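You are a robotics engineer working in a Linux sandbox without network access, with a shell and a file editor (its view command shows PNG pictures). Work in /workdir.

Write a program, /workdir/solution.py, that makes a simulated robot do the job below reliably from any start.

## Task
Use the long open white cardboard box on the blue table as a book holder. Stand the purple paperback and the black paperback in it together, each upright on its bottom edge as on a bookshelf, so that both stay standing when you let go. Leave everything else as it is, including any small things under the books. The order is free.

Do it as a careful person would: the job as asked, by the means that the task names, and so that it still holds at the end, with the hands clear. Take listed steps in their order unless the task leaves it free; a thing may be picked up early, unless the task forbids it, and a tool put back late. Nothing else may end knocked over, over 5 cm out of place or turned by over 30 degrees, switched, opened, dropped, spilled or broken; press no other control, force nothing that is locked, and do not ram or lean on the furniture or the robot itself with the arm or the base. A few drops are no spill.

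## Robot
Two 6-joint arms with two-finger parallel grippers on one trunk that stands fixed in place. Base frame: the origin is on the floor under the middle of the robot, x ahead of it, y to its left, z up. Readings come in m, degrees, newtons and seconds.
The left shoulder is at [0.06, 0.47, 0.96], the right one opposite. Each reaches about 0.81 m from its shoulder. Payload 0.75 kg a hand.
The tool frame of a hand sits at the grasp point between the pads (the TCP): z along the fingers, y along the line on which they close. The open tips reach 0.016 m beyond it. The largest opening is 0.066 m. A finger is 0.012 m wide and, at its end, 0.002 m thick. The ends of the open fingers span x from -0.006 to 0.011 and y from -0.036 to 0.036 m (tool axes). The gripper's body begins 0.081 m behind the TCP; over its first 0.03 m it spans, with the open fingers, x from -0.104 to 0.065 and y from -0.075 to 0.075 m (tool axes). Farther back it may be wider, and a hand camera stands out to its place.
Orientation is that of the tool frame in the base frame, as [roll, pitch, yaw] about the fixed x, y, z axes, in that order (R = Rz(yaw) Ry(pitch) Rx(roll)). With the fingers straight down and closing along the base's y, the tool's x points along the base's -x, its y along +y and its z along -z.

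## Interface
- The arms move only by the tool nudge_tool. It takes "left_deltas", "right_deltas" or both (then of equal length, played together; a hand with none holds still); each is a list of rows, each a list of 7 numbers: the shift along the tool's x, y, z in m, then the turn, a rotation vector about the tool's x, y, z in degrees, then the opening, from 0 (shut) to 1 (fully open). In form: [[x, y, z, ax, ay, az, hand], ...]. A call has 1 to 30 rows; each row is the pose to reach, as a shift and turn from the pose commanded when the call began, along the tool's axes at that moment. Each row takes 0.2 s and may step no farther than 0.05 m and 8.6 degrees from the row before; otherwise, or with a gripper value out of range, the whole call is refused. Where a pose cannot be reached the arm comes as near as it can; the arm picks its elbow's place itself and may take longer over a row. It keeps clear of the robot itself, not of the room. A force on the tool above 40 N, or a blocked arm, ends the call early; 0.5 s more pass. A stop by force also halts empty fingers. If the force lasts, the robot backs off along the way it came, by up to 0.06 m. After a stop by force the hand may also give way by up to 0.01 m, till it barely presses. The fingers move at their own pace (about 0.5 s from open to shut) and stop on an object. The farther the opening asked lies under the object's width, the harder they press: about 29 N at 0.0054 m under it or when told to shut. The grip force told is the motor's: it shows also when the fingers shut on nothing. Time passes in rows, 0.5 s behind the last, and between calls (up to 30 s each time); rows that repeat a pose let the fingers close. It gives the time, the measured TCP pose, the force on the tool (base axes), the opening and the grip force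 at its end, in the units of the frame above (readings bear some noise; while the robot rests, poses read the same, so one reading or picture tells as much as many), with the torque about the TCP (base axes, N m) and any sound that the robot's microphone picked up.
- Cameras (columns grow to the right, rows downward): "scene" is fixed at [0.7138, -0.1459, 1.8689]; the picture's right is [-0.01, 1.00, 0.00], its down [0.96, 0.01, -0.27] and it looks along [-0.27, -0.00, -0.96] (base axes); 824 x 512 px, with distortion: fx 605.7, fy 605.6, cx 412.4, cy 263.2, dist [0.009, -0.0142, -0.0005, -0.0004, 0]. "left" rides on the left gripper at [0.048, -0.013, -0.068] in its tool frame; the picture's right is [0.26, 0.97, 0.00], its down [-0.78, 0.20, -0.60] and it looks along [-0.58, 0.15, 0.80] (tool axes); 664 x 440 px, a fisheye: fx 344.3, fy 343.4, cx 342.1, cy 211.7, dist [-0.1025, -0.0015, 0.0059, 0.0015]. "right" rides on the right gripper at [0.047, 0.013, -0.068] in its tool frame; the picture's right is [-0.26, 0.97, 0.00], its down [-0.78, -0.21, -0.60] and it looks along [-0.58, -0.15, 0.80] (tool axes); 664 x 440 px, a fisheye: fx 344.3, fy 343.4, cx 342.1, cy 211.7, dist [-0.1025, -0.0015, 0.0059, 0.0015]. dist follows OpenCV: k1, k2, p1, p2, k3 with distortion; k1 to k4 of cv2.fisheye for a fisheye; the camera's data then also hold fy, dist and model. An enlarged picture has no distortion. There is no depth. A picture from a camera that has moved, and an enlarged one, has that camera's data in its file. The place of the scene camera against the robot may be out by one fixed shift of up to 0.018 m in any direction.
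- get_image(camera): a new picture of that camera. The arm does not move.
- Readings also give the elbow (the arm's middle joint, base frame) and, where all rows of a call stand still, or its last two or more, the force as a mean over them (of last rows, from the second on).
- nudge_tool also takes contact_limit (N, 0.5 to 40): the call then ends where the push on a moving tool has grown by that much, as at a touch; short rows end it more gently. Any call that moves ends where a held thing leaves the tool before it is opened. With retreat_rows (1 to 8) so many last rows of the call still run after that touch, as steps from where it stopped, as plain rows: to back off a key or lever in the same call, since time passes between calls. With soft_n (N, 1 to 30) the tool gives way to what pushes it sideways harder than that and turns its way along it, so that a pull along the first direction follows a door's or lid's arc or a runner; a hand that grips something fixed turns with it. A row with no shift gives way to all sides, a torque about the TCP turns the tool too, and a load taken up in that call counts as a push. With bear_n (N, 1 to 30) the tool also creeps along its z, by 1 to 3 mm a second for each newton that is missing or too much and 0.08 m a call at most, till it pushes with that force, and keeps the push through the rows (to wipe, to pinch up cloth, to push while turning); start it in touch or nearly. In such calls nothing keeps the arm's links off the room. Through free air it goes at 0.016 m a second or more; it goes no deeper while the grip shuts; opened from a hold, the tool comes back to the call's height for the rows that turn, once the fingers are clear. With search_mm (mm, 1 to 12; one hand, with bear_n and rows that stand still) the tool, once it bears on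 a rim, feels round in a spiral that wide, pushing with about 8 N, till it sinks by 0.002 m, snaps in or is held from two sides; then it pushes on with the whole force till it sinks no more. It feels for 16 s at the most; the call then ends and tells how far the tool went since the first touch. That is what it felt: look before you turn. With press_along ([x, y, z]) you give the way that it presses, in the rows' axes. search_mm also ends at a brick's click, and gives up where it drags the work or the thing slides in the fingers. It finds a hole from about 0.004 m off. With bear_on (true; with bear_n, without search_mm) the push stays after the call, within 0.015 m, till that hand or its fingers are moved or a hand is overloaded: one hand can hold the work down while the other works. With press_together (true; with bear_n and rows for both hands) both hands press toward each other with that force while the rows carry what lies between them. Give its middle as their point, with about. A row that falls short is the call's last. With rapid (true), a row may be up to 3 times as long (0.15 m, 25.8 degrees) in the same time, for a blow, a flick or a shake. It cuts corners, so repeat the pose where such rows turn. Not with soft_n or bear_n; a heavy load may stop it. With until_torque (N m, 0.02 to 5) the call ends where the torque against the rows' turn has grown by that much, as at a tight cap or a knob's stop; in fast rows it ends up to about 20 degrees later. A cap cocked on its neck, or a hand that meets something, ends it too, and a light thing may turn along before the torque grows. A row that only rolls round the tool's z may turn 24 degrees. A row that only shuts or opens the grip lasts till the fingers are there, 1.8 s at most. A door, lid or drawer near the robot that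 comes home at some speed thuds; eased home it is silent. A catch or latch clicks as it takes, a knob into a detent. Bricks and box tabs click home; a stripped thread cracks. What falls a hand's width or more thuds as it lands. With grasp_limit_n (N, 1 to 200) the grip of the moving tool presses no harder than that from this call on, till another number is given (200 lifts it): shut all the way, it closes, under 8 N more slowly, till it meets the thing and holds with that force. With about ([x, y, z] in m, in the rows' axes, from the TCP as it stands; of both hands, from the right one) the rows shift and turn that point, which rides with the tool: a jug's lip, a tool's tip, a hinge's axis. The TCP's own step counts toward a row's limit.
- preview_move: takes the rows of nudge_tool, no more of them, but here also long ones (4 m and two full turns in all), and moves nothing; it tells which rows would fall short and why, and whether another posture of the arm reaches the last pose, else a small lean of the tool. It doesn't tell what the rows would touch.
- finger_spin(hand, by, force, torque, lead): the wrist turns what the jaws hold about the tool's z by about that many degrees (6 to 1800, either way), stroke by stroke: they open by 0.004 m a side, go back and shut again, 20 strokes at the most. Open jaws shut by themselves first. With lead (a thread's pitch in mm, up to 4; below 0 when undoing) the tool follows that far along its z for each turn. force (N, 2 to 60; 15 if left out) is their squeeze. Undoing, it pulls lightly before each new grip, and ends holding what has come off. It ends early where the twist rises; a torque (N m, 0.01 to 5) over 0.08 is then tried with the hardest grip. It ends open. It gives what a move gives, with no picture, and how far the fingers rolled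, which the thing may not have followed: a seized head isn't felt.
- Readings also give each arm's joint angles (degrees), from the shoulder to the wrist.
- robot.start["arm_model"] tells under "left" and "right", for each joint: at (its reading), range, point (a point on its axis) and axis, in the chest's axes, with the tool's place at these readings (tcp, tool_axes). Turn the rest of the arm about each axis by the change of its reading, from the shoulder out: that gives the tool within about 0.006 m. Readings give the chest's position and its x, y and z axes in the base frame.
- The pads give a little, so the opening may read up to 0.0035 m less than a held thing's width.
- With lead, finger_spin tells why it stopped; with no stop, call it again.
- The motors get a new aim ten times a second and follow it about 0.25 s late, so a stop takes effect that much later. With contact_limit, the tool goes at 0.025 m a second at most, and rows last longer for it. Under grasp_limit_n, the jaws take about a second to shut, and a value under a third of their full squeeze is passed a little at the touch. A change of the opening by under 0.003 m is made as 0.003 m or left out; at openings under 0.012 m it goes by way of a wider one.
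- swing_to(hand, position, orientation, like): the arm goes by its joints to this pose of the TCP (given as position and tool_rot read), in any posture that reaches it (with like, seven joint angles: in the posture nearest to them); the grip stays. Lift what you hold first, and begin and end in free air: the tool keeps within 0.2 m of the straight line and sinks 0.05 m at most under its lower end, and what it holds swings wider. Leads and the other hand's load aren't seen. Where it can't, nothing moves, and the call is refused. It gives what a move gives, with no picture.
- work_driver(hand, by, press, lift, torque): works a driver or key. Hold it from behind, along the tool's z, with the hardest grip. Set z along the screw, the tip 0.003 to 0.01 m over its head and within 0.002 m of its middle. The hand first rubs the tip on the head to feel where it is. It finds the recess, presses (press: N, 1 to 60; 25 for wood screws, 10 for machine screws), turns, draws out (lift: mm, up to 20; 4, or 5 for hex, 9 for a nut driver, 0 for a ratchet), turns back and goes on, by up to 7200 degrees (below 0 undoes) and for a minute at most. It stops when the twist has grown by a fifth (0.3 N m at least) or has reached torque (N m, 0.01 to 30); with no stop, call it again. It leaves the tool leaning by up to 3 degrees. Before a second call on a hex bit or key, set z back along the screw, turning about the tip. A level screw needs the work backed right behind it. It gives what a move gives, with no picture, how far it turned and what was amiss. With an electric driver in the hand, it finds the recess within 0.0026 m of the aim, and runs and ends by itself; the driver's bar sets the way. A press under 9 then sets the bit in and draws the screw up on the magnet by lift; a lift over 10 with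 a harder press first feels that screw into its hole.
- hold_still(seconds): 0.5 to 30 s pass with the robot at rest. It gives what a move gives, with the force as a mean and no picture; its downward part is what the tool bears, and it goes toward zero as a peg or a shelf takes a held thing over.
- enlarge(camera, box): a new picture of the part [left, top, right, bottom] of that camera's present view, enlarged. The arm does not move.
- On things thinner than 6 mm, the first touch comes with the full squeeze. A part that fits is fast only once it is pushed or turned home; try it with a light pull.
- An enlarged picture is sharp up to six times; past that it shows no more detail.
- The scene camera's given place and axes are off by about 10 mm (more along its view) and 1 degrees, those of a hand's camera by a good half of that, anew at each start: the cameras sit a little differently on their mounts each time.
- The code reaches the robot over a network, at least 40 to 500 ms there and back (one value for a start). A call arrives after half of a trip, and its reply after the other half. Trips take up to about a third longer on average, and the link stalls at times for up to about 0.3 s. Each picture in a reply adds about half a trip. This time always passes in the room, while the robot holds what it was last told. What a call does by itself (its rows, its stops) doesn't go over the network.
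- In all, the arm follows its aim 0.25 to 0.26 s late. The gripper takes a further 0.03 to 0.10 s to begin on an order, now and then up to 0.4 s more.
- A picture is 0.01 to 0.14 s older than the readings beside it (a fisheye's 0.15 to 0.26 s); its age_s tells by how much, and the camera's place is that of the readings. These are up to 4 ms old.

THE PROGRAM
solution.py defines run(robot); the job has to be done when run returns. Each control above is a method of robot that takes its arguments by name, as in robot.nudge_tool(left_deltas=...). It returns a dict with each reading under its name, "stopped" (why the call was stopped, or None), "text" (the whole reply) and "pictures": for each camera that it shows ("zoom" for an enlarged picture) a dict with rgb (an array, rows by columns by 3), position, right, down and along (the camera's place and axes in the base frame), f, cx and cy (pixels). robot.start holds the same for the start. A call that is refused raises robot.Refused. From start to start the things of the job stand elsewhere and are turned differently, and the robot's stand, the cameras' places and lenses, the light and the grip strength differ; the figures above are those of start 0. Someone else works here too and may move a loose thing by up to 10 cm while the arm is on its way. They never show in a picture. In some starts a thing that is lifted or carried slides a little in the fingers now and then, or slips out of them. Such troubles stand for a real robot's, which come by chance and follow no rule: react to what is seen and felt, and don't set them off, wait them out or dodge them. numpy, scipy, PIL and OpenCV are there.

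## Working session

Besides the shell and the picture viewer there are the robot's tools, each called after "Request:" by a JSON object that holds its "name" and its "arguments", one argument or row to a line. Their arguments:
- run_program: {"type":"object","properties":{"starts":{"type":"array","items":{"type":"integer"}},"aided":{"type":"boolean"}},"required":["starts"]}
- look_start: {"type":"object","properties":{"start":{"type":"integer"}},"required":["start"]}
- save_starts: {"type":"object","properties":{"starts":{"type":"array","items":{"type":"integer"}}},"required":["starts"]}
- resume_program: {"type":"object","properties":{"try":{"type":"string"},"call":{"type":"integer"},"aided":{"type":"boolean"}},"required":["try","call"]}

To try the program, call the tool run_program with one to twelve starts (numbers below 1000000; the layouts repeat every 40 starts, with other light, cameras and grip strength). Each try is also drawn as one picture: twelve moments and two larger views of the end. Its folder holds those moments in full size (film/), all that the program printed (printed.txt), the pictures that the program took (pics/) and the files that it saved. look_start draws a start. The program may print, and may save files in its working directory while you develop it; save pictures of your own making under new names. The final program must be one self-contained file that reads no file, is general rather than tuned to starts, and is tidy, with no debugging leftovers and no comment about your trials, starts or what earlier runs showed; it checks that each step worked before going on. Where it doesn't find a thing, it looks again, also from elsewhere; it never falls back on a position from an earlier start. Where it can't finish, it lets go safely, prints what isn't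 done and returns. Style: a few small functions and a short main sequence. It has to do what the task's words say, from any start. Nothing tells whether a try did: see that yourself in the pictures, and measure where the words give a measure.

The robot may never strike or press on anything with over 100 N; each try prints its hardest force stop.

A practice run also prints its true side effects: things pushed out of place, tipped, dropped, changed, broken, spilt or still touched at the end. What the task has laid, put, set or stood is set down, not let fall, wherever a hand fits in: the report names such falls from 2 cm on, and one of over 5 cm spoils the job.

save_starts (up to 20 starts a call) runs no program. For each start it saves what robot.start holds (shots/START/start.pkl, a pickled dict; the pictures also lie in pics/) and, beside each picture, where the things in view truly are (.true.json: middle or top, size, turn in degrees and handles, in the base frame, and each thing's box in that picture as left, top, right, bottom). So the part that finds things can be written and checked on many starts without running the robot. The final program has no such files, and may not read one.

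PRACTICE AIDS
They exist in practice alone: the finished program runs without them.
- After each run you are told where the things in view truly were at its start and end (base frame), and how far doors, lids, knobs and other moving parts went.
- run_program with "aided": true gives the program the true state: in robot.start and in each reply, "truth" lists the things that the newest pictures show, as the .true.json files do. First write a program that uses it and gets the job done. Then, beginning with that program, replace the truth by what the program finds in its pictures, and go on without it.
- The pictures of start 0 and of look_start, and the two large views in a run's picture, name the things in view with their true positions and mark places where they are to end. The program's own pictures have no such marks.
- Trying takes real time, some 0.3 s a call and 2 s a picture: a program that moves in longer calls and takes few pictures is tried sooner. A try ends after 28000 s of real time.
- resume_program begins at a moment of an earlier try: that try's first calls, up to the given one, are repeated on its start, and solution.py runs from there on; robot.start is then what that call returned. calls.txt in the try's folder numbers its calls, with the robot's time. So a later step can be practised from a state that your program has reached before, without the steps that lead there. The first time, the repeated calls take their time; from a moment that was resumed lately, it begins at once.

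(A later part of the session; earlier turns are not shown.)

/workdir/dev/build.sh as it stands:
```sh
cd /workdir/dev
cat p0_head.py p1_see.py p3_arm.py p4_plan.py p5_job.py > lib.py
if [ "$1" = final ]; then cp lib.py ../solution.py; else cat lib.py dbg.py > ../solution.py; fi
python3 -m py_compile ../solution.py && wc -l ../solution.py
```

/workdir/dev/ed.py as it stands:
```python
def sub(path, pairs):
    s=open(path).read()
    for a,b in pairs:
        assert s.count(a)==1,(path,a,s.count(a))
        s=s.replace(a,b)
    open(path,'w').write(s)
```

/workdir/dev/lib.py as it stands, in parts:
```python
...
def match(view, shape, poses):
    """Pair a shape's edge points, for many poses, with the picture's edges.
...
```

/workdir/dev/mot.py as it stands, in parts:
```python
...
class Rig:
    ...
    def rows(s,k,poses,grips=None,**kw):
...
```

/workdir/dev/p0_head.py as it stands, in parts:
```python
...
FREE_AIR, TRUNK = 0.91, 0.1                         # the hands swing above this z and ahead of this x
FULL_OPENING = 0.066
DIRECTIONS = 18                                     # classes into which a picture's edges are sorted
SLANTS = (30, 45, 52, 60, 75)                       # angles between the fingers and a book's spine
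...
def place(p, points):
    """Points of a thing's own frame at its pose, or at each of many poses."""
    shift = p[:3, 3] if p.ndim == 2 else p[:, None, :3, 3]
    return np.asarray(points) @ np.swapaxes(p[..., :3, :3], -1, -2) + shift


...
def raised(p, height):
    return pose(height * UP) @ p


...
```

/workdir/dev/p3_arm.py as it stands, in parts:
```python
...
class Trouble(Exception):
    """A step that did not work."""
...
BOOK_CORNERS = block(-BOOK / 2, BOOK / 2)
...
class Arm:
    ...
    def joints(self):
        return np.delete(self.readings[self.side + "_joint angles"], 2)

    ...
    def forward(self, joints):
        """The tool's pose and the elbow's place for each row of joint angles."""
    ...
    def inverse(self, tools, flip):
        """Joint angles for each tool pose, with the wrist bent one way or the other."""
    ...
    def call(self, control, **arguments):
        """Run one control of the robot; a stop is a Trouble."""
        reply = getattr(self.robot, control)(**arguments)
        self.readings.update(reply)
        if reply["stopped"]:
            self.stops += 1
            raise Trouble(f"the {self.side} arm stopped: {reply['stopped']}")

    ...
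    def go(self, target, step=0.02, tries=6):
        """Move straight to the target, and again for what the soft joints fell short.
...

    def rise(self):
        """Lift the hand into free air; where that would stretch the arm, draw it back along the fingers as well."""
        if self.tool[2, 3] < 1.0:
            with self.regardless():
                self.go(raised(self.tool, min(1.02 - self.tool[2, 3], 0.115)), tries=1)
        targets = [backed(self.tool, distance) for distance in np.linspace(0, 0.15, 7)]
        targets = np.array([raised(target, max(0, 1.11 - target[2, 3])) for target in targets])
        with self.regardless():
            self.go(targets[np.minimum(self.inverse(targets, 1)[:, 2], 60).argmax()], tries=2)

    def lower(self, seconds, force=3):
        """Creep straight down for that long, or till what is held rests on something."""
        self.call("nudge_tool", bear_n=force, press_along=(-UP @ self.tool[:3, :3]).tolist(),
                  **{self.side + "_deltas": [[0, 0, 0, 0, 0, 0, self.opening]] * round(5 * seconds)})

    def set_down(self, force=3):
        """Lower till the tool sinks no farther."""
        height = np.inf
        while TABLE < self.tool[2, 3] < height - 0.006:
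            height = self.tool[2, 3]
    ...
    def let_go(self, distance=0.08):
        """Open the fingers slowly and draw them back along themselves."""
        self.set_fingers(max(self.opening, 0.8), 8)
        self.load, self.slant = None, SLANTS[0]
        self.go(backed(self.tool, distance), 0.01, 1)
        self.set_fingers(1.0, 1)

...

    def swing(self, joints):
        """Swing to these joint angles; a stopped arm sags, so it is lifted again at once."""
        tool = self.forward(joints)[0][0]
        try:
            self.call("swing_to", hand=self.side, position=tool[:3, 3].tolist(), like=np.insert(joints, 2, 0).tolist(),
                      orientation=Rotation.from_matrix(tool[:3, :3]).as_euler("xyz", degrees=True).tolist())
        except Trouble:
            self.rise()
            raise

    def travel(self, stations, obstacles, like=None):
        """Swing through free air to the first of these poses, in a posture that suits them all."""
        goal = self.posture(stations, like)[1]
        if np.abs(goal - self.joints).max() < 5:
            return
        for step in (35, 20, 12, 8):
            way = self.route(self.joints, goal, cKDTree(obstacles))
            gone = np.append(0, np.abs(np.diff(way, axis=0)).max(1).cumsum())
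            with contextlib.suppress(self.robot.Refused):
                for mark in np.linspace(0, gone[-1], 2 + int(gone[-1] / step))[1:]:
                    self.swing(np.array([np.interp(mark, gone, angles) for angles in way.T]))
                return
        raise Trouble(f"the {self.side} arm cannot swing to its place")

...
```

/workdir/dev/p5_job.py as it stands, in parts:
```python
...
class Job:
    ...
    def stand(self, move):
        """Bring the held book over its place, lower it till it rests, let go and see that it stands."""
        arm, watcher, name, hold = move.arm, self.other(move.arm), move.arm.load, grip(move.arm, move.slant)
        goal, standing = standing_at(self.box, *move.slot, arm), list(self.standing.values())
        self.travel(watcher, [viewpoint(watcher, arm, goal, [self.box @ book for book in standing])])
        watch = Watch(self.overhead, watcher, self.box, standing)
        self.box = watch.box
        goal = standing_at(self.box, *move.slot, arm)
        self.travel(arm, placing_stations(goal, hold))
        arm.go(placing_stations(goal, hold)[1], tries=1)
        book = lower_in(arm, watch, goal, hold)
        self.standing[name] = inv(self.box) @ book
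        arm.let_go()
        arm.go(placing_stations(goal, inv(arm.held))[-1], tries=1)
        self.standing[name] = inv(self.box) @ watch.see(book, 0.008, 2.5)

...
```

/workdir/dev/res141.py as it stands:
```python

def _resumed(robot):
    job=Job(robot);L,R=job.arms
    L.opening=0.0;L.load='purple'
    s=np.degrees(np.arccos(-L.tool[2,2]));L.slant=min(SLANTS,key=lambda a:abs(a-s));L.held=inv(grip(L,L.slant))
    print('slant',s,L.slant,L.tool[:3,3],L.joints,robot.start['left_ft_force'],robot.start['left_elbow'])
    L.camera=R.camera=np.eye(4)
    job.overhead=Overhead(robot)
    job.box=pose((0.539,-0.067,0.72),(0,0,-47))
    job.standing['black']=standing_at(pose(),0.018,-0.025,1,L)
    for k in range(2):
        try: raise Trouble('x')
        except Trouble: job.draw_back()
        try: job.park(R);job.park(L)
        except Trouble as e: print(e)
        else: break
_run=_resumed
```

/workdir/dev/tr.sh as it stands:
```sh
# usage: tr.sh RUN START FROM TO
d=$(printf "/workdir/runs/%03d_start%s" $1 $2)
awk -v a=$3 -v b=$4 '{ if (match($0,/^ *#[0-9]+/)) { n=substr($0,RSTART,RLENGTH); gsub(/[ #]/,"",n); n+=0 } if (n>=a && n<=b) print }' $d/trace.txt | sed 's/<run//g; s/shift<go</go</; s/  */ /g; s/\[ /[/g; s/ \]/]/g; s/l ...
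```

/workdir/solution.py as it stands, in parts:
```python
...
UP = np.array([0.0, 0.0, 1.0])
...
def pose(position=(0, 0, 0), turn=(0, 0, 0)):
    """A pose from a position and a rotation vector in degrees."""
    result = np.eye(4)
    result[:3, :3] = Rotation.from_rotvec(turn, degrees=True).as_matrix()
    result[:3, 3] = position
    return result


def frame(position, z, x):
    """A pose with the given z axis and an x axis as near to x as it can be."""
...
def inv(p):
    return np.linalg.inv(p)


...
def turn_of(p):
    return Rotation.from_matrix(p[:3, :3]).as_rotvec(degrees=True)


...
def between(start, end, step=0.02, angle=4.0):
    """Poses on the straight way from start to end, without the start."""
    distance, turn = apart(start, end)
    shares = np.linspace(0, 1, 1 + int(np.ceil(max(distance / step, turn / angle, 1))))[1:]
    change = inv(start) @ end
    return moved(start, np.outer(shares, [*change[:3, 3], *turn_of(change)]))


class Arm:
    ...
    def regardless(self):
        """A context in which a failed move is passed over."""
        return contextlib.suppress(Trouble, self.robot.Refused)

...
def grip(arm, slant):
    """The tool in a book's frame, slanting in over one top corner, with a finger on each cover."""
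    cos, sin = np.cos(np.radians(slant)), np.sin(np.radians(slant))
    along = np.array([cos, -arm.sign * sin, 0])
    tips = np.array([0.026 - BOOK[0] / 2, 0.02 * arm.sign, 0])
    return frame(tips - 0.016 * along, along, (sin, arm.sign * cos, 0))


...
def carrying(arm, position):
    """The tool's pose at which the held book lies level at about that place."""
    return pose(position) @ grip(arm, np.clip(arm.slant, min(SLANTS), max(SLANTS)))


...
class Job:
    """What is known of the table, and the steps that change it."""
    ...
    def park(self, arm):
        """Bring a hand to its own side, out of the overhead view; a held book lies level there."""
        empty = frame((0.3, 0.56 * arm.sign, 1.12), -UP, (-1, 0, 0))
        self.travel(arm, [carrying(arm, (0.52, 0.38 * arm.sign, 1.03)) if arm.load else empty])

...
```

```bash
cd /workdir/dev; cut -c1-200 ../runs/036_start141/trace.txt | sed 's/stopped (left hand): the force on the tool passed its limit at/STOP/; s/(the readings.*//'
```

```text
slant 44.07078841714816 45 [ 0.529 -0.045  1.005] [48.9 46.9 38.  -5.2 51.4  4.6] [-19.9, 22.9, -8.4] [0.2311, 0.2739, 1.1219]
#1 scene pap[ 0.558 -0.061  0.924] y44 t2 f0.833 tis[ 0.539 -0.067  0.756] y-47 t0 f0.720 pap[ 0.544 -0.118  0.812] y42 t0 f0.723
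TROUBLE #1 x
#2 scene pap[ 0.558 -0.061  0.924] y44 t2 f0.833 tis[ 0.539 -0.067  0.756] y-47 t0 f0.720 pap[ 0.544 -0.118  0.812] y42 t0 f0.723
   #3 t385 l set_fingers<draw_back<_d<_resumed p[ 0.529 -0.046  1.005] q[49 47 38 -5 51  5] F[-25  29 -11] w0.0215  
   #4 t388 r set_fingers<let_go<draw_back<_d p[ 0.564 -0.312  0.957] q[   6   33   67   34   79 -105] F[-5 -1  1] w0.0659  
   #5 t390 r shift<go<let_go<draw_back p[ 0.566 -0.353  1.009] q[   1   33   57   33   92 -103] F[-3  1 -8] w0.0659  
   #6 t391 r set_fingers<let_go<draw_back<_d p[ 0.566 -0.353  1.009] q[   1   33   57   33   92 -103] F[-3  2 -6] w0.0659  
   #7 t393 r shift<go<rise<draw_back p[ 0.562 -0.355  1.124] q[  1  41  21  37 114 -87] F[-20   1  -9] w0.0659  
   #8 t394 r shift<go<rise<draw_back p[ 0.567 -0.354  1.112] q[  1  44  17  38 116 -86] F[-11   0  -3] w0.0659  
   #9 t396 l shift<go<rise<draw_back p[ 0.523 -0.038  0.977] q[49 46 43 -5 51  5] F[-21  23  -9] w0.0215 stopped in row 3 (left hand): the force on the tool passed its limit at 40 N 
   #10 t397 l shift<go<rise<draw_back p[ 0.515 -0.031  0.957] q[49 45 47 -5 50  5] F[-19  22  -9] w0.0215 stopped in row 3 (left hand): the force on the tool passed its limit at 40 N 
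   #11 t398 r swing<travel<travel<park p[ 0.525 -0.442  1.117] q[ -6  26  45  25 110 -65] F[28 -2 13] w0.0659  ['stops so far: 2, the hardest at 40 N']
   #12 t400 r swing<travel<travel<park p[ 0.428 -0.514  1.132] q[-13   5  71  12 106 -43] F[16 -3 10] w0.0659  ['stops so far: 2, the hardest at 40 N']
   #13 t401 r swing<travel<travel<park p[ 0.304 -0.56   1.114] q[-20 -17  98   0 101 -21] F[11 -3  9] w0.0659  ['stops so far: 2, the hardest at 40 N']
   #14 t403 l swing<travel<travel<check_hold p[ 0.531 -0.01   0.937] q[ 46  38  70  -8  21 -26] F[ 19 -23  -5] w0.0215  ['stops so far: 2, the hardest at 40 N']
   #15 t404 l swing<travel<travel<check_hold p[0.519 0.025 0.969] q[ 44  28  92  -5  -9 -57] F[ 16 -18  -8] w0.0215  ['stops so far: 2, the hardest at 40 N']
   #16 t406 l swing<travel<travel<check_hold p[0.477 0.078 0.997] q[ 42  20 114  -5 -41 -86] F[ 14 -13 -10] w0.0215  ['stops so far: 2, the hardest at 40 N']
#17 scene pap[0.574 0.065 0.986] y-27 t86 f0.965 tis[ 0.593 -0.042  0.756] y-68 t0 f0.720 pap[ 0.576 -0.091  0.812] y23 t0 f0.723
      fit <genexpr><see_held book share 0.37 n240 at [0.509 0.023 1.003] h-86.9 lean(y,z) [-2.1 -0.1] step [-16.  29.  10.] [  2.8  -0.6 -11.4]
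      fit <genexpr><see_held book share 0.18 n244 at [ 0.544 -0.009  1.001] h-64.1 lean(y,z) [-1.8 -1.4] step [29. 31. 11.] [ 0.3 -1.5 -3.7]
      fit <genexpr><see_held book share 0.14 n244 at [ 0.557 -0.004  0.993] h-52.2 lean(y,z) [-0.8 -1.1] step [36. 20.  3.] [-0.3 -2.8 -6.8]
      fit <genexpr><see_held book share 0.14 n244 at [0.489 0.031 1.003] h-21.9 lean(y,z) [-5.1  0.1] step [-45. -10.   8.] [-0.9  1.4  8.5]
      fit <genexpr><see_held book share 0.86 n238 at [0.583 0.062 0.973] h2.2 lean(y,z) [-3.9  0.8] step [ 31.  40. -18.] [-1.7  0.7 17.5]
      fit <genexpr><see_held book share 0.87 n236 at [0.583 0.062 0.974] h2.5 lean(y,z) [-4.2  1.5] step [ 33.  16. -17.] [-0.8  1.2  2.8]
      fit <genexpr><see_held book share 0.86 n235 at [0.583 0.062 0.976] h3.0 lean(y,z) [-4.3  2.2] step [ 28.  -9. -15.] [ -0.1   1.4 -11.7]
      fit <genexpr><see_held book share 0.13 n236 at [0.579 0.057 0.983] h25.3 lean(y,z) [ 0.2 -0.1] step [ 12. -34.  -8.] [-3.4 -1.8 -4.2]
      fit <genexpr><see_held book share 0.11 n241 at [0.522 0.104 1.003] h45.6 lean(y,z) [-0.1  1.1] step [-13.  23.   7.] [-2.7 -0.4  1.1]
      fit <genexpr><see_held book share 0.10 n240 at [0.539 0.128 1.013] h63.1 lean(y,z) [0.8 1.5] step [15.  8. 17.] [-2.2 -0.2  3.6]
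      fit <genexpr><see_held book share 0.26 n232 at [0.511 0.136 0.987] h87.6 lean(y,z) [-2.2 -0.5] step [ 10.  16. -11.] [-4.1  3.8 12.9]
      fit <genexpr><see_held book share 0.31 n203 at [0.508 0.131 1.008] h89.5 lean(y,z) [3.  0.1] step [ 2.  2. 11.] [-3.  -0.8  0. ]
      fit <genexpr><see_held book share 0.27 n201 at [0.511 0.136 0.993] h92.2 lean(y,z) [ 8.6 -0.5] step [ -2. -20.  -5.] [ -4.1  -5.9 -12.2]
      fit <genexpr><see_held book share 0.15 n177 at [0.447 0.102 0.996] h121.7 lean(y,z) [3.3 1.4] step [-12.  39.  -4.] [0.  0.2 2.2]
      fit <genexpr><see_held book share 0.17 n179 at [0.423 0.119 1.007] h133.6 lean(y,z) [4.2 0.3] step [21. 30.  5.] [-0.4 -0.5 -0.9]
   #18 t411 l swing<travel<travel<park p[0.522 0.27  1.01 ] q[ 12  13 127 -37 -56 -70] F[ 16  -6 -10] w0.0215  ['stops so far: 2, the hardest at 40 N']
   #19 t412 l swing<travel<travel<park p[0.45  0.411 1.015] q[-18   3 139 -69 -73 -53] F[ 15   2 -11] w0.0215  ['stops so far: 2, the hardest at 40 N']
```

```bash
cd /workdir/dev; cat > t_fric.py <<'E'
import glob,re,numpy as np,collections
np.set_printoptions(suppress=True,precision=1,linewidth=200)
K=collections.defaultdict(list);rows=[];stops=[]
for f in sorted(glob.glob('/workdir/runs/0*_start*/trace.txt')):
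    s=f.split('/')[3];prev={}
    for l in open(f):
        m=re.match(r'\s+#(\d+) t\d+ (\w) (\S+) p\[(.*?)\] q\[(.*?)\] F\[(.*?)\] w(\S+)(.*)',l)
        if not m: continue
        q=np.array(m[5].split(),float);F=np.array(m[6].split(),float);p=prev.get(m[2]);prev[m[2]]=q
        if len(q)!=6: continue
        if 'passed its limit' in m[8]: stops.append((s,m[1],m[3][:30],None if p is None else p[1:3],q[1:3],m[7]))
        if p is None or 'lower' in m[3].split('<')[0]: continue
        k=np.linalg.norm(F)*2*np.sin(np.radians(q[2]-11.3)/2)
        if 30<q[2]<90: K[int(s.split('start')[1]),m[2]].append(k);rows.append((np.sign(q[1]-p[1]),np.sign(q[2]-p[2]),float(m[7])<0.03,k,q[2],np.linalg.norm(F)))
v=sorted((round(np.percentile(k,97),1),s) for s,k in K.items() if len(k)>15)
print(len(v),np.percentile([x[0] for x in v],[0,10,50,75,90,97,100]),v[-10:])
r=np.array(rows)
for a in(-1,0,1):
  for b in(-1,0,1):
    for ld in (0,1):
      x=r[(r[:,0]==a)&(r[:,1]==b)&(r[:,2]==ld),3]
      if len(x)>20: print('shoulder',a,'elbow',b,'load',ld,len(x),np.percentile(x,[50,90,99]))
for s in stops: print(*s)
E
python3 t_fric.py
```

```text
93 [19.2 21.8 24.6 26.3 27.3 28.4 29. ] [(np.float64(27.3), (195, 'r')), (np.float64(27.4), (96, 'r')), (np.float64(27.8), (28, 'l')), (np.float64(28.1), (141, 'l')), (np.float64(28.2), (16, 'r')), (np.float64(28.3), (61, 'l')), (np.float64(28.3), (83, 'r')), (np.float64(28.6), (3, 'r')), (np.float64(28.9), (15, 'l')), (np.float64(29.0), (10, 'l'))]
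shoulder -1 elbow -1 load 0 76 [ 9.3 11.7 15.7]
shoulder -1 elbow -1 load 1 155 [11.6 15.  17.7]
shoulder -1 elbow 0 load 0 24 [13.8 24.7 28. ]
shoulder -1 elbow 0 load 1 87 [19.2 25.9 27.4]
shoulder -1 elbow 1 load 0 583 [22.  25.2 27.6]
shoulder -1 elbow 1 load 1 168 [25.  28.  29.6]
shoulder 0 elbow -1 load 0 72 [11.9 20.4 22.4]
shoulder 0 elbow -1 load 1 265 [16.  22.7 25.8]
shoulder 0 elbow 0 load 0 293 [10.9 22.8 25.6]
shoulder 0 elbow 0 load 1 384 [10.9 21.3 26.5]
shoulder 0 elbow 1 load 0 60 [16.6 25.  25.9]
shoulder 0 elbow 1 load 1 220 [11.8 24.9 29.1]
shoulder 1 elbow -1 load 0 751 [19.4 21.6 23.5]
shoulder 1 elbow -1 load 1 619 [21.6 24.5 26.8]
shoulder 1 elbow 0 load 0 48 [10.3 19.2 20.7]
shoulder 1 elbow 0 load 1 116 [12.7 23.2 24. ]
shoulder 1 elbow 1 load 0 38 [ 7.2  9.  19.2]
shoulder 1 elbow 1 load 1 161 [ 5.4 16.7 23. ]
010_start3 77 shift<go<stand<run [52. 40.] [52. 41.] 0.0217
018_start35 263 swing<travel<travel<grasp [39. 48.] [42. 46.] 0.0660
018_start35 266 shift<go<let_go<draw_back [42. 47.] [42. 43.] 0.0660
018_start35 268 shift<go<draw_back<_d [42. 43.] [42. 41.] 0.0660
018_start35 291 shift<go<grasp<take [ 60. 123.] [ 61. 122.] 0.0656
018_start35 292 shift<go<grasp<take [ 61. 122.] [ 61. 121.] 0.0656
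018_start35 312 swing<travel<travel<grasp [39. 48.] [45. 45.] 0.0660
018_start35 315 shift<go<let_go<draw_back [45. 45.] [45. 42.] 0.0660
018_start35 317 shift<go<draw_back<_d [45. 42.] [45. 40.] 0.0660
018_start35 331 swing<travel<travel<grasp [39. 48.] [42. 46.] 0.0660
018_start35 334 shift<go<let_go<draw_back [42. 47.] [42. 43.] 0.0660
018_start35 336 shift<go<draw_back<_d [42. 43.] [42. 41.] 0.0660
018_start35 350 swing<travel<travel<grasp [40. 48.] [45. 45.] 0.0660
018_start35 353 shift<go<let_go<draw_back [45. 45.] [44. 41.] 0.0660
030_start85 103 swing<travel<travel<check_hold [54. 14.] [50. 37.] 0.0217
030_start85 104 swing<travel<travel<park [50. 37.] [46. 51.] 0.0218
035_start141 12 swing<travel<travel<check_hold [53. 18.] [54. 28.] 0.0215
035_start141 13 swing<travel<travel<park [54. 28.] [53. 37.] 0.0215
035_start141 18 swing<travel<travel<check_hold [57. 18.] [58. 30.] 0.0215
035_start141 19 swing<travel<travel<park [58. 30.] [58. 37.] 0.0215
036_start141 9 shift<go<rise<draw_back [47. 38.] [46. 43.] 0.0215
036_start141 10 shift<go<rise<draw_back [46. 43.] [45. 47.] 0.0215
```

```bash
cd /workdir/dev; cat > t_fric2.py <<'E'
import glob,re,numpy as np,collections
np.set_printoptions(suppress=True,precision=1,linewidth=200)
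out=[]
for f in sorted(glob.glob('/workdir/runs/0[123]*_start*/trace.txt')):
    s=f.split('/')[3];prev={};rows=[]
    if int(s[:3])<13 or s.startswith(('035','036','018_start35')): continue
    for l in open(f):
        m=re.match(r'\s+#(\d+) t\d+ (\w) (\S+) p\[(.*?)\] q\[(.*?)\] F\[(.*?)\] w(\S+)(.*)',l)
        if not m: continue
        q=np.array(m[5].split(),float);F=np.array(m[6].split(),float);p=prev.get(m[2]);prev[m[2]]=q
        if p is None: continue
        rows.append((np.linalg.norm(F),q[2],m[1],m[3].replace('shift<go<','').replace('swing<travel<travel<','S:')[:22],p[1:3].astype(int),q[1:3].astype(int),float(m[7])<0.03))
    if rows:
        a=max(rows,key=lambda r:r[0]);b=min(rows,key=lambda r:r[1])
        if a[0]>34 or b[1]<45: out.append('%s L%d maxF %.0f #%s %s %s>%s %d | minE F%.0f #%s %s %s>%s %d'%(s,int(s.split('start')[1])%40,a[0],*a[2:],b[0],*b[2:]))
print(len(out));print('\n'.join(out))
E
python3 t_fric2.py; sh tr.sh 30 85 96 108 150
```

```text
21
013_start16 L16 maxF 33 #199 travel<travel<park<sur [17 58]>[22 49] 1 | minE F10 #237 travel<travel<park<sur [23 50]>[16 36] 1
013_start17 L17 maxF 35 #128 steer<lower_in [43 47]>[40 51] 1 | minE F21 #121 stand<run [43 48]>[43 47] 1
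014_start25 L25 maxF 28 #122 S:park [36 18]>[11 57] 0 | minE F21 #115 let_go<draw_back [24 50]>[36 18] 0
018_start457 L17 maxF 36 #89 steer<lower_in [42 46]>[41 49] 1 | minE F33 #85 S:stand [40 54]>[42 41] 1
019_start57 L17 maxF 34 #86 steer<lower_in [40 50]>[41 43] 1 | minE F18 #87 steer<lower_in [41 43]>[41 42] 1
019_start61 L21 maxF 37 #59 steer<lower_in [42 48]>[42 55] 1 | minE F36 #54 steer<lower_in [17 68]>[42 46] 1
019_start72 L32 maxF 35 #174 steer<lower_in [54 31]>[57 30] 1 | minE F10 #175 steer<lower_in [57 30]>[58 28] 1
020_start83 L3 maxF 38 #101 steer<lower_in [47 46]>[47 48] 1 | minE F34 #96 steer<lower_in [23 67]>[47 44] 1
020_start97 L17 maxF 35 #174 steer<lower_in [44 45]>[40 52] 1 | minE F18 #170 S:stand [44 48]>[43 39] 1
024_start84 L4 maxF 31 #152 stand<_s [33 42]>[33 52] 1 | minE F28 #151 S:stand [28 60]>[33 42] 1
024_start86 L6 maxF 36 #44 S:stand [14 43]>[15 38] 1 | minE F36 #51 steer<lower_in [35 59]>[40 37] 1
028_start81 L1 maxF 31 #47 S:park [40 25]>[24 49] 0 | minE F31 #199 draw_back<_d [36 52]>[41 24] 0
028_start86 L6 maxF 30 #72 steer<lower_in [36 56]>[37 54] 1 | minE F22 #48 draw_back<_d [32 61]>[32 43] 0
029_start86 L6 maxF 29 #67 S:stand [26 55]>[35 53] 1 | minE F23 #48 draw_back<_d [32 61]>[31 43] 0
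029_start93 L13 maxF 36 #126 set_fingers<grasp<take [56 95]>[56 95] 1 | minE F10 #131 S:park [32 69]>[28 63] 1
029_start96 L16 maxF 29 #45 draw_back<_d [32 59]>[32 42] 0 | minE F29 #45 draw_back<_d [32 59]>[32 42] 0
030_start85 L5 maxF 39 #103 S:check_hold [54 14]>[50 37] 1 | minE F3 #100 draw_back<_d [47 37]>[54 14] 1
030_start87 L7 maxF 29 #173 draw_back<_d [32 60]>[34 38] 0 | minE F29 #173 draw_back<_d [32 60]>[34 38] 0
030_start98 L18 maxF 35 #85 S:park [47 16]>[29 40] 0 | minE F15 #83 draw_back<_d [40 44]>[47 16] 0
030_start99 L19 maxF 31 #204 S:park [43 26]>[26 48] 0 | minE F29 #202 draw_back<_d [37 48]>[43 26] 0
034_start141 L21 maxF 37 #51 steer<lower_in [43 46]>[42 55] 1 | minE F37 #48 steer<lower_in [40 47]>[43 46] 1
 #96 t120 r set_fingers<let_go<draw_back<_d p[0.56 -0.241 0.961] q[13 34 64 34 76 -98] F[-3 0 1] w0.0660 
 #97 t122 r go<let_go<draw_back p[0.561 -0.283 1.008] q[9 33 58 33 87 -97] F[-1 0 -9] w0.0660 
 #98 t123 r set_fingers<let_go<draw_back<_d p[0.56 -0.283 1.008] q[9 33 57 33 87 -97] F[1 1 -8] w0.0660 
 #99 t125 r go<draw_back<_d p[0.555 -0.285 1.101] q[9 34 39 34 100 -88] F[-28 -4 -13] w0.0660 
 #100 t126 l go<draw_back<_d p[0.515 -0.041 1.051] q[48 54 14 0 72 -2] F[-2 2 1] w0.0217 ['left hand out of reach, approached as far as the arm can: r
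 #101 t127 r swing<travel<travel<park p[0.472 -0.455 1.118] q[-6 10 68 17 100 -55] F[20 -1 7] w0.0660 
 #102 t128 r swing<travel<travel<park p[0.306 -0.561 1.115] q[-20 -17 97 0 101 -21] F[12 -4 6] w0.0660 
 #103 t130 l swing<travel<travel<check_hold p[0.547 -0.046 0.99] q[47 50 37 -2 47 -21] F[-25 28 -11] w0.0217 stopped (left hand): the force on the too
 #104 t131 l swing<travel<travel<park p[0.628 0.043 0.962] q[38 46 51 -10 31 -26] F[-24 16 -5] w0.0218 stopped (left hand): the force on the tool pass
Trouble: the left arm stopped: stopped (left hand): the force on the tool passed its limit at 40 N (the readings are from after the stop); the command
TROUBLE #104 the left arm stopped: stopped (left hand): the force on the tool passed its limit at 40 N (the readings are from after the stop); the com
#105 scene pap[0.501 -0.238 0.799] y88 t90 f0.788 tis[0.533 0.008 0.756] y135 t0 f0.720 pap[0.669 0.021 0.896] y30 t32 f0.814
 #106 t133 l set_fingers<draw_back<_d p[0.623 0.035 0.959] q[39 47 50 -10 32 -26] F[-25 20 -6] w0.0217 ['stops so far: 2, the hardest at 41 N']
 #107 t133 r go<draw_back<_d p[0.305 -0.561 1.115] q[-20 -17 97 0 101 -21] F[-2 0 0] w0.0660 ['stops so far: 2, the hardest at 41 N']
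 #108 t135 l go<draw_back<_d p[0.621 0.037 1.083] q[39 53 15 -6 61 -31] F[-12 8 -5] w0.0217 ['stops so far: 2, the hardest at 41 N']
```

```bash
cd /workdir/dev; cat > e_rise2.py <<'E'
from ed import sub
import re
s=open('p3_arm.py').read()
a=s.index('    def rise(self):');b=s.index('    def lower(self')
s=s[:a]+'''    def rise(self):
        """Lift the hand into free air, and fold the arm in if that leaves it near full stretch.

        Pulled straight in, shoulder and elbow turn against each other and their friction reads as an overload.
        So the arm first goes up from the shoulder and then comes down from the elbow.
        """
        lifted = raised(self.tool, np.clip(1.1 - self.tool[2, 3], 0, 0.2))
        if self.inverse(lifted[None], 1)[0, 2] > BENT_ELBOW:
            self.go(lifted, tries=1)
            return
        self.go(raised(self.tool, np.clip(1.0 - self.tool[2, 3], 0, 0.115)), tries=1)
        fold, lacking = max(0, BENT_ELBOW + 10 - self.joints[2]), max(0, 1.1 - self.tool[2, 3])
        self.swing(self.joints + (0, -0.6 * fold - 85 * lacking, max(-3, 22 - self.joints[2]), 0, 0, 0))
        self.swing(self.joints + (0, 2, fold + 3, 0, 0, 0))

    def hangs_low(self):
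        return place(self.tool @ self.held, BOOK_CORNERS)[:, 2].min() < FREE_AIR - 0.025

'''+s[b:]
a=s.index('    def swing(self');b=s.index('    def travel(self')
s=s[:a]+'''    def swing(self, joints):
        tool = self.forward(joints)[0][0]
        self.call("swing_to", hand=self.side, position=tool[:3, 3].tolist(), like=np.insert(joints, 2, 0).tolist(),
                  orientation=Rotation.from_matrix(tool[:3, :3]).as_euler("xyz", degrees=True).tolist())

'''+s[b:]
open('p3_arm.py','w').write(s)
sub('p3_arm.py',[
('''            return
        for step in (35, 20, 12, 8):
''','''            return
        if self.load and (self.hangs_low() or self.joints[2] < BENT_ELBOW):
            self.rise()
            if self.hangs_low():
                raise Trouble(f"the {self.side} arm does not get the book into free air")
        for step in (35, 20, 12, 8):
'''),
])
sub('p0_head.py',[('FULL_OPENING = 0.066\n','BENT_ELBOW = 52                                     # with less bend, the joints\' friction may read as an overload\nFULL_OPENING = 0.066\n')])
sub('p5_job.py',[('''                    arm.let_go()
            arm.rise()
''','''                    arm.let_go()
                arm.rise()
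''')])
E
python3 e_rise2.py; sh build.sh; awk 'length>120' lib.py; sed -i "s/standing_at(pose(),0.018,-0.025,1,L)/standing_at(pose(),0.04,-0.03,1,L)/" res141.py; cat res141.py >> ../solution.py
```

```text
1350 ../solution.py
```

Request:
{"name": "resume_program", "arguments": {
  "try": "033_start141",
  "call": 264,
  "aided": true
}}

```text
start 141: the program ran to its end; ended at 414 s after 27 calls; force stops 6, the hardest at 59 N; side effects: paperback is still touched; picture: runs/037_start141/film.png
truly, at the start (base frame, m): paperback middle [0.601, -0.288, 0.799], turned 88.0 degrees; tissue box middle [0.539, -0.067, 0.756], turned -47.0 degrees; paperback middle [0.6, 0.207, 0.799], turned 88.0 degrees; soap box middle [0.6, 0.2, 0.771], turned 180.0 degrees; power bank middle [0.6, 0.2, 0.746], turned -180.0 degrees; wallet middle [0.6, 0.2, 0.729], turned 180.0 degrees
truly, at the end (base frame, m): paperback middle [0.556, -0.059, 0.935], turned 44.0 degrees; tissue box middle [0.539, -0.067, 0.756], turned -47.0 degrees; paperback middle [0.544, -0.118, 0.812], turned 42.0 degrees; soap box middle [0.6, 0.2, 0.771], turned -180.0 degrees; power bank middle [0.6, 0.2, 0.746], turned -180.0 degrees; soap box middle [0.6, -0.3, 0.771], turned 180.0 degrees; wallet middle [0.6, 0.2, 0.729], turned -180.0 degrees; soap box middle [0.6, -0.3, 0.737], turned 180.0 degrees; back left wheel middle [0.778, 0.149, 0.754], turned to -0.0 degrees (shut 0.0, open 360.0); back left castor middle [0.798, 0.139, 0.754], turned to 2.2 degrees (shut 0.0, open 360.0)
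truly, parts that move: back left wheel turns from 0 (shut) to 360 (open) degrees: -0 at the start, -0 to -0 on the way, -0 at the end; back left castor turns from 0 (shut) to 360 (open) degrees: 2.2 at the start, 2.2 to 2.2 on the way, 2.2 at the end
TROUBLE #1 x 
TROUBLE #18 x 
   #27 t414 l swing<rise<travel<travel p[ 0.527 -0.043  1.015] q[49 46 37 -5 53  5] F[-13  16 -11] w0.0215 stopped (left hand): the force on the tool passed its limit at 59 N (the readings are from after the stop); the commanded pose is now the measured one ['stops so far: 6, the hardest at 59 N', 'stopped (left hand): the force on the tool passed its limit at 59 N (the readings are from after the stop); the commanded pose is now the measured one'] the left arm stopped: stopped (left hand): the force on the tool passed its limit at 59 N (the readings are from after the stop); the commanded pose is now the measured one
```

```bash
cd /workdir/dev; grep -v "fit <gen" ../runs/037_start141/trace.txt | cut -c1-200 | sed 's/stopped (left hand): the force on the tool passed its limit at/STOP/; s/(the readings.*//'
```

```text
slant 44.07078841714816 45 [ 0.529 -0.045  1.005] [48.9 46.9 38.  -5.2 51.4  4.6] [-19.9, 22.9, -8.4] [0.2311, 0.2739, 1.1219]
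#1 scene pap[ 0.558 -0.061  0.924] y44 t2 f0.833 tis[ 0.539 -0.067  0.756] y-47 t0 f0.720 pap[ 0.544 -0.118  0.812] y42 t0 f0.723
TROUBLE #1 x
#2 scene pap[ 0.558 -0.061  0.924] y44 t2 f0.833 tis[ 0.539 -0.067  0.756] y-47 t0 f0.720 pap[ 0.544 -0.118  0.812] y42 t0 f0.723
   #3 t385 l set_fingers<draw_back<_d<_resumed p[ 0.529 -0.046  1.005] q[49 47 38 -5 51  5] F[-25  29 -11] w0.0215  
   #4 t388 r set_fingers<let_go<draw_back<_d p[ 0.564 -0.312  0.957] q[   6   33   67   34   79 -105] F[-5 -1  1] w0.0659  
   #5 t390 r shift<go<let_go<draw_back p[ 0.566 -0.353  1.009] q[   1   33   57   33   92 -103] F[-3  1 -8] w0.0659  
   #6 t391 r set_fingers<let_go<draw_back<_d p[ 0.566 -0.353  1.009] q[   1   33   57   33   92 -103] F[-3  2 -6] w0.0659  
   #7 t392 r shift<go<rise<draw_back p[ 0.566 -0.353  1.01 ] q[   1   33   57   33   92 -103] F[-2  1 -6] w0.0659  
   #8 t393 r swing<rise<draw_back<_d p[ 0.559 -0.354  1.093] q[   1   25   55   33   92 -103] F[ 2  2 -6] w0.0659  
   #9 t394 r swing<rise<draw_back<_d p[ 0.544 -0.355  1.031] q[   1   28   62   33   92 -103] F[1 0 5] w0.0659  
   #10 t395 l shift<go<rise<draw_back p[ 0.53  -0.046  1.005] q[49 47 37 -5 52  4] F[-12  14  -4] w0.0215  
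   #11 t396 l swing<rise<draw_back<_d p[ 0.528 -0.044  0.992] q[49 47 40 -5 51  5] F[ 13 -14 -12] w0.0215 STOP 54 N 
   #12 t398 r swing<travel<travel<park p[ 0.487 -0.441  1.057] q[ -6  15  74  22  94 -76] F[20 -2  4] w0.0659  ['stops so far: 1, the hardest at 54 N']
   #13 t399 r swing<travel<travel<park p[ 0.404 -0.512  1.093] q[-13  -1  86  11  98 -48] F[14 -2  6] w0.0659  ['stops so far: 1, the hardest at 54 N']
   #14 t400 r swing<travel<travel<park p[ 0.305 -0.56   1.114] q[-20 -17  97   0 101 -21] F[11 -3  5] w0.0659  ['stops so far: 1, the hardest at 54 N']
   #15 t401 l shift<go<rise<travel p[ 0.529 -0.045  1.007] q[49 47 37 -5 52  5] F[-18  20 -11] w0.0215  ['stops so far: 1, the hardest at 54 N']
   #16 t402 l swing<rise<travel<travel p[ 0.528 -0.044  1.002] q[49 47 38 -5 52  5] F[ -8   9 -10] w0.0215 STOP 57 N 
   #17 t403 l shift<go<rise<travel p[ 0.528 -0.044  1.008] q[49 47 37 -5 53  4] F[-20  21 -11] w0.0215  ['stops so far: 2, the hardest at 57 N']
   #18 t405 l swing<rise<travel<travel p[ 0.528 -0.044  1.008] q[49 47 37 -5 53  5] F[-11  14 -10] w0.0215 STOP 55 N 
the left arm stopped: STOP 55 N 
TROUBLE #18 x
#19 scene pap[ 0.557 -0.06   0.93 ] y44 t2 f0.839 tis[ 0.539 -0.067  0.756] y-47 t0 f0.720 pap[ 0.544 -0.118  0.812] y42 t0 f0.723
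   #20 t406 l set_fingers<draw_back<_d<_resumed p[ 0.528 -0.044  1.011] q[49 47 37 -5 53  5] F[-11  14  -8] w0.0215  ['stops so far: 3, the hardest at 57 N']
   #21 t407 r shift<go<rise<draw_back p[ 0.304 -0.561  1.114] q[-21 -17  98   0 101 -21] F[-1  0 -2] w0.0659  ['stops so far: 3, the hardest at 57 N']
   #22 t408 l shift<go<rise<draw_back p[ 0.528 -0.044  1.011] q[49 47 37 -5 53  5] F[-6  8 -3] w0.0215  ['stops so far: 3, the hardest at 57 N']
   #23 t409 l swing<rise<draw_back<_d p[ 0.527 -0.044  1.01 ] q[49 47 37 -5 53  5] F[-14  16 -11] w0.0215 STOP 58 N 
   #24 t410 l shift<go<rise<travel p[ 0.528 -0.044  1.012] q[49 47 37 -5 53  5] F[-12  15  -8] w0.0215  ['stops so far: 4, the hardest at 58 N']
   #25 t412 l swing<rise<travel<travel p[ 0.527 -0.044  1.015] q[49 46 37 -5 53  5] F[-16  19 -10] w0.0215 STOP 58 N 
   #26 t412 l shift<go<rise<travel p[ 0.527 -0.044  1.016] q[49 46 36 -5 53  5] F[-19  22 -12] w0.0215  ['stops so far: 5, the hardest at 58 N']
   #27 t414 l swing<rise<travel<travel p[ 0.527 -0.043  1.015] q[49 46 37 -5 53  5] F[-13  16 -11] w0.0215 STOP 59 N 
the left arm stopped: STOP 59 N 
```

```bash
cd /workdir/dev; cat > res141b.py <<'E'

def _rows(L,way,**kw):
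    steps=inv(L.tool)@way
    rows=[[*s[:3,3].tolist(),*turn_of(s).tolist(),L.opening] for s in steps]
    with L.regardless(): L.call('nudge_tool',left_deltas=rows,**kw)
def _arc(L,sh,el,rate):
    n=int(np.ceil(max(abs(sh),abs(el))/rate));q=L.joints
    t=L.forward(q+np.linspace(0,1,n+1)[:,None]*(0,sh,el,0,0,0))[0]
    _rows(L,(L.tool@inv(t[0])@t)[1:])
def _resumed(robot):
    job=Job(robot);L,R=job.arms
    L.opening=0.0;L.load='purple';L.slant=45;L.held=inv(grip(L,45))
    t0=L.tool
    print('arc 1 deg/row');_arc(L,-10,0,1);_arc(L,-12,0,1)
    print('fold');_arc(L,2,24,2)
    hi=pose((-0.03,0.034,0.085))@t0
    def out():
        with L.regardless(): L.go(hi,0.015,3)
    print('out');out()
    print('arc 2 deg/row');_arc(L,-20,0,2);_arc(L,2,24,3)
    print('out');out()
    for step in (0.003,0.006):
        print('straight back',step);_rows(L,between(L.tool,pose((-0.04,0.045,0))@L.tool,step))
        print('out');out()
    print('soft');_rows(L,between(L.tool,pose((-0.04,0.045,0))@L.tool,0.01),soft_n=30)
    print('out');out()
    print('bear');_rows(L,np.array([L.tool]*15),bear_n=8,press_along=(np.array((-0.6,0.7,0.2))@L.tool[:3,:3]).tolist())
_run=_resumed
E
sh build.sh; cat res141b.py >> ../solution.py
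```

```text
1350 ../solution.py
```

Request:
{"name": "resume_program", "arguments": {
  "try": "033_start141",
  "call": 264,
  "aided": true
}}

```text
start 141: the program ran to its end; ended at 427 s after 20 calls; force stops 2, the hardest at 40 N; side effects: paperback is still touched; picture: runs/038_start141/film.png
truly, at the start (base frame, m): paperback middle [0.601, -0.288, 0.799], turned 88.0 degrees; tissue box middle [0.539, -0.067, 0.756], turned -47.0 degrees; paperback middle [0.6, 0.207, 0.799], turned 88.0 degrees; soap box middle [0.6, 0.2, 0.771], turned 180.0 degrees; power bank middle [0.6, 0.2, 0.746], turned -180.0 degrees; wallet middle [0.6, 0.2, 0.729], turned 180.0 degrees
truly, at the end (base frame, m): paperback middle [0.487, 0.012, 0.975], turned 44.0 degrees; tissue box middle [0.522, -0.048, 0.756], turned -44.0 degrees; paperback middle [0.53, -0.099, 0.812], turned 45.0 degrees; soap box middle [0.6, -0.3, 0.771], turned 180.0 degrees; soap box middle [0.6, -0.3, 0.737], turned 180.0 degrees; soap box middle [0.6, 0.2, 0.771], turned -180.0 degrees; power bank middle [0.6, 0.2, 0.746], turned -180.0 degrees; wallet middle [0.6, 0.2, 0.729], turned -180.0 degrees; flower-print t-shirt middle [0.884, -0.511, 0.739], its own corners (two of the hem, then the upper outer ends) [[0.859, -0.547, 0.727], [1.012, -0.586, 0.761], [0.975, -0.467, 0.742], [0.727, -0.537, 0.732]], the middle of its top edge [0.74, -0.447, 0.722], 22% lying open
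truly, parts that move: back left wheel turns from 0 (shut) to 360 (open) degrees: -0 at the start, -0 to -0 on the way, -0 at the end; back left castor turns from 0 (shut) to 360 (open) degrees: 2.2 at the start, 2.2 to 2.2 on the way, 2.2 at the end
bear    #20 t426 l _rows<_resumed<run<<module> p[0.476 0.012 1.077] q[49 26 59 -5 53  4] F[ 19 -24   7] w0.0215  ['stops so far: 2, the hardest at 40 N']
```

```bash
cd /workdir/dev; grep -v "fit <gen" ../runs/038_start141/trace.txt | sed 's/ (left hand): the force on the tool passed its limit at/ STOP/; s/(the readings.*//; s/..stops so far.*//' | cut -c1-170
```

```text
arc 1 deg/row
   #1 t385 l _rows<_arc<_resumed<run p[ 0.529 -0.044  1.019] q[49 46 37 -5 53  4] F[-10  12  -6] w0.0215 stopped in row 6 STOP 40 N 
   #2 t387 l _rows<_arc<_resumed<run p[ 0.526 -0.041  1.041] q[49 44 37 -5 53  4] F[-11  12  -5] w0.0215 stopped in row 6 STOP 40 N 
fold
   #3 t390 l _rows<_arc<_resumed<run p[0.486 0.007 0.9  ] q[49 43 59 -5 53  4] F[  9 -10  31] w0.0218  
out
   #4 t394 l shift<go<out<_resumed p[ 0.502 -0.015  1.007] q[49 41 44 -5 59  4] F[ -2   4 -11] w0.0215  
   #5 t396 l shift<go<out<_resumed p[ 0.498 -0.012  1.081] q[49 35 45 -5 57  4] F[ -1   2 -13] w0.0215  
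   #6 t396 l shift<go<out<_resumed p[ 0.498 -0.012  1.091] q[49 34 44 -5 58  4] F[ 6 -7 -6] w0.0215  
arc 2 deg/row
   #7 t399 l _rows<_arc<_resumed<run p[0.437 0.058 1.315] q[49 12 46 -5 56  4] F[ 14 -17  14] w0.0215  
   #8 t402 l _rows<_arc<_resumed<run p[0.436 0.062 1.138] q[49 13 68 -5 57  4] F[ 3 -2  4] w0.0215  
out
   #9 t404 l shift<go<out<_resumed p[ 0.497 -0.009  1.08 ] q[49 34 46 -5 58  4] F[-20  25 -15] w0.0215  
   #10 t405 l shift<go<out<_resumed p[ 0.498 -0.012  1.091] q[49 35 44 -5 58  4] F[-20  25 -15] w0.0215  
straight back 0.003
   #11 t410 l _rows<_resumed<run<<module> p[0.462 0.027 1.069] q[49 21 69 -5 48  5] F[ 19 -22   4] w0.0215  
out
   #12 t411 l shift<go<out<_resumed p[ 0.494 -0.004  1.113] q[49 32 45 -5 58  4] F[-21  23 -16] w0.0215  
   #13 t412 l shift<go<out<_resumed p[ 0.501 -0.012  1.09 ] q[49 35 44 -5 58  4] F[-21  25 -16] w0.0215  
straight back 0.006
   #14 t415 l _rows<_resumed<run<<module> p[0.464 0.028 1.069] q[49 21 69 -6 48  5] F[ 18 -21   5] w0.0215  
out
   #15 t417 l shift<go<out<_resumed p[ 0.494 -0.004  1.112] q[49 31 46 -5 57  5] F[-21  23 -16] w0.0215  
   #16 t418 l shift<go<out<_resumed p[ 0.499 -0.012  1.09 ] q[49 35 43 -5 58  4] F[-21  25 -16] w0.0215  
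soft
   #17 t420 l _rows<_resumed<run<<module> p[0.463 0.027 1.069] q[49 22 68 -6 48  5] F[ 18 -20   4] w0.0215  
out
   #18 t422 l shift<go<out<_resumed p[ 0.492 -0.005  1.113] q[49 32 46 -5 57  4] F[-21  23 -17] w0.0215  
   #19 t423 l shift<go<out<_resumed p[ 0.498 -0.012  1.09 ] q[49 35 44 -5 58  4] F[-22  26 -16] w0.0218  
bear
   #20 t426 l _rows<_resumed<run<<module> p[0.476 0.012 1.077] q[49 26 59 -5 53  4] F[ 19 -24   7] w0.0215  
```

```bash
cd /workdir/dev; cat > res141c.py <<'E'

def _rows(L,way,**kw):
    steps=inv(L.tool)@way
    rows=[[*s[:3,3].tolist(),*turn_of(s).tolist(),L.opening] for s in steps]
    with L.regardless(): L.call('nudge_tool',left_deltas=rows,**kw)
def _tool(L,slant,elbow,z=1.0,az=-62):
    d=pose(turn=(0,0,az))[:3,0];al=d*np.sin(np.radians(slant))-UP*np.cos(np.radians(slant))
    ts=np.array([frame(L.shoulder*(1,1,0)+r*d+z*UP,al,UP) for r in np.arange(0.5,0.85,0.001)])
    return ts[np.abs(L.inverse(ts,1)[:,2]-elbow).argmin()]
def _pitch(L):
    with L.regardless(): L.go(L.tool@pose(turn=(0,25,0)),tries=1)
    with L.regardless(): L.go(raised(L.tool,1.1-L.tool[2,3]),tries=1)
def _over(L):
    with L.regardless(): L.go(raised(L.tool,0.4),tries=1)
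    q=L.joints;n=15
    t=L.forward(q+np.linspace(0,1,n+1)[:,None]*(0,4,58-q[2],0,0,0))[0]
    w=t[:,:3,3]-L.LINKS[2]*t[:,:3,2]
    _rows(L,np.array([pose(x-w[0])@L.tool for x in w[1:]]))
def _resumed(robot):
    job=Job(robot);L,R=job.arms
    L.opening=0.0;L.load='purple';L.slant=45;L.held=inv(grip(L,45))
    R.let_go();R.go(raised(R.tool,0.08),tries=1);job.park(R)
    print('CASE first over');_over(L)
    L.rise=lambda:None;L.hangs_low=lambda:False
    for slant,elbow in [(45,38),(60,38),(75,30),(75,42)]:
        for how in (_pitch,_over):
            t=_tool(L,slant,elbow);near=raised(_tool(L,slant,85,1.1),0)
            print('SETUP')
            for k in range(3):
                with L.regardless(): L.swing(L.inverse(near[None],1)[0]);break
            with L.regardless(): L.go(t,0.015,3)
            print('CASE',slant,elbow,how.__name__);how(L)
            with L.regardless(): job.travel(L,[carrying(L,(0.45,0.2,1.05))])
            with L.regardless(): job.travel(L,[near])
_run=_resumed
E
sh build.sh; cat res141c.py >> ../solution.py
```

```text
1350 ../solution.py
```

Request:
{"name": "resume_program", "arguments": {
  "try": "033_start141",
  "call": 264,
  "aided": true
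}}

```text
start 141: the program ran to its end; ended at 573 s after 135 calls; force stops 22, the hardest at 54 N; side effects: tissue box was pushed out of place; paperback is still touched; picture: runs/039_start141/film.png
truly, at the start (base frame, m): paperback middle [0.601, -0.288, 0.799], turned 88.0 degrees; tissue box middle [0.539, -0.067, 0.756], turned -47.0 degrees; paperback middle [0.6, 0.207, 0.799], turned 88.0 degrees; soap box middle [0.6, 0.2, 0.771], turned 180.0 degrees; power bank middle [0.6, 0.2, 0.746], turned -180.0 degrees; wallet middle [0.6, 0.2, 0.729], turned 180.0 degrees
truly, at the end (base frame, m): paperback middle [0.474, -0.215, 0.841], turned -152.0 degrees; tissue box middle [0.436, -0.026, 0.756], turned 6.0 degrees; paperback middle [0.482, -0.044, 0.784], turned 96.0 degrees; soap box middle [0.6, -0.3, 0.771], turned -180.0 degrees; soap box middle [0.6, -0.3, 0.737], turned -180.0 degrees; soap box middle [0.6, 0.2, 0.771], turned -180.0 degrees; power bank middle [0.6, 0.2, 0.746], turned -180.0 degrees; wallet middle [0.6, 0.2, 0.729], turned -180.0 degrees
truly, parts that move: back left wheel turns from 0 (shut) to 360 (open) degrees: -0 at the start, -0 to -0 on the way, -0 at the end; back left castor turns from 0 (shut) to 360 (open) degrees: 2.2 at the start, 2.2 to 2.2 on the way, 2.2 at the end
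refused after 9
refused after 9
refused after 9
refused after 23
refused after 24
refused after 25
refused after 26
refused after 26
refused after 26
refused after 26
refused after 40
refused after 41
refused after 42
refused after 42
refused after 42
refused after 42
refused after 42
refused after 49
refused after 49
refused after 49
refused after 62
refused after 63
refused after 64
refused after 65
refused after 65
refused after 65
refused after 65
refused after 79
refused after 79
refused after 79
refused after 85
refused after 85
refused after 85
refused after 91
refused after 91
refused after 91
refused after 96
   #97 t571 l swing<travel<travel<_resumed p[ 0.431 -0.162  0.851] q[ 59  57  60 136   5  38] F[-3 16 10] w0.0215 stopped (left hand): the force on the tool passed its limit at 40 N (the readings are from after the stop); the commanded pose is now the measured one ['stops so far: 21, the hardest at 54 N', 'stopped (left hand): the force on the tool passed its limit at 40 N (the readings are from after the stop); the commanded pose is now the measured one']    #98 t573 l swing<travel<travel<_resumed p[ 0.417 -0.148  0.848] q[ 59  54  66 142   3  34] F[-2 16  9] w0.0215 stopped (left hand): the force on the tool passed its limit at 40 N (the readings are from after the stop); the commanded pose is now the measured one ['stops so far: 22, the hardest at 54 N', 'stopped (left hand): the force on the tool passed its limit at 40 N (the readings are from after the stop); the commanded pose is now the measured one']
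```

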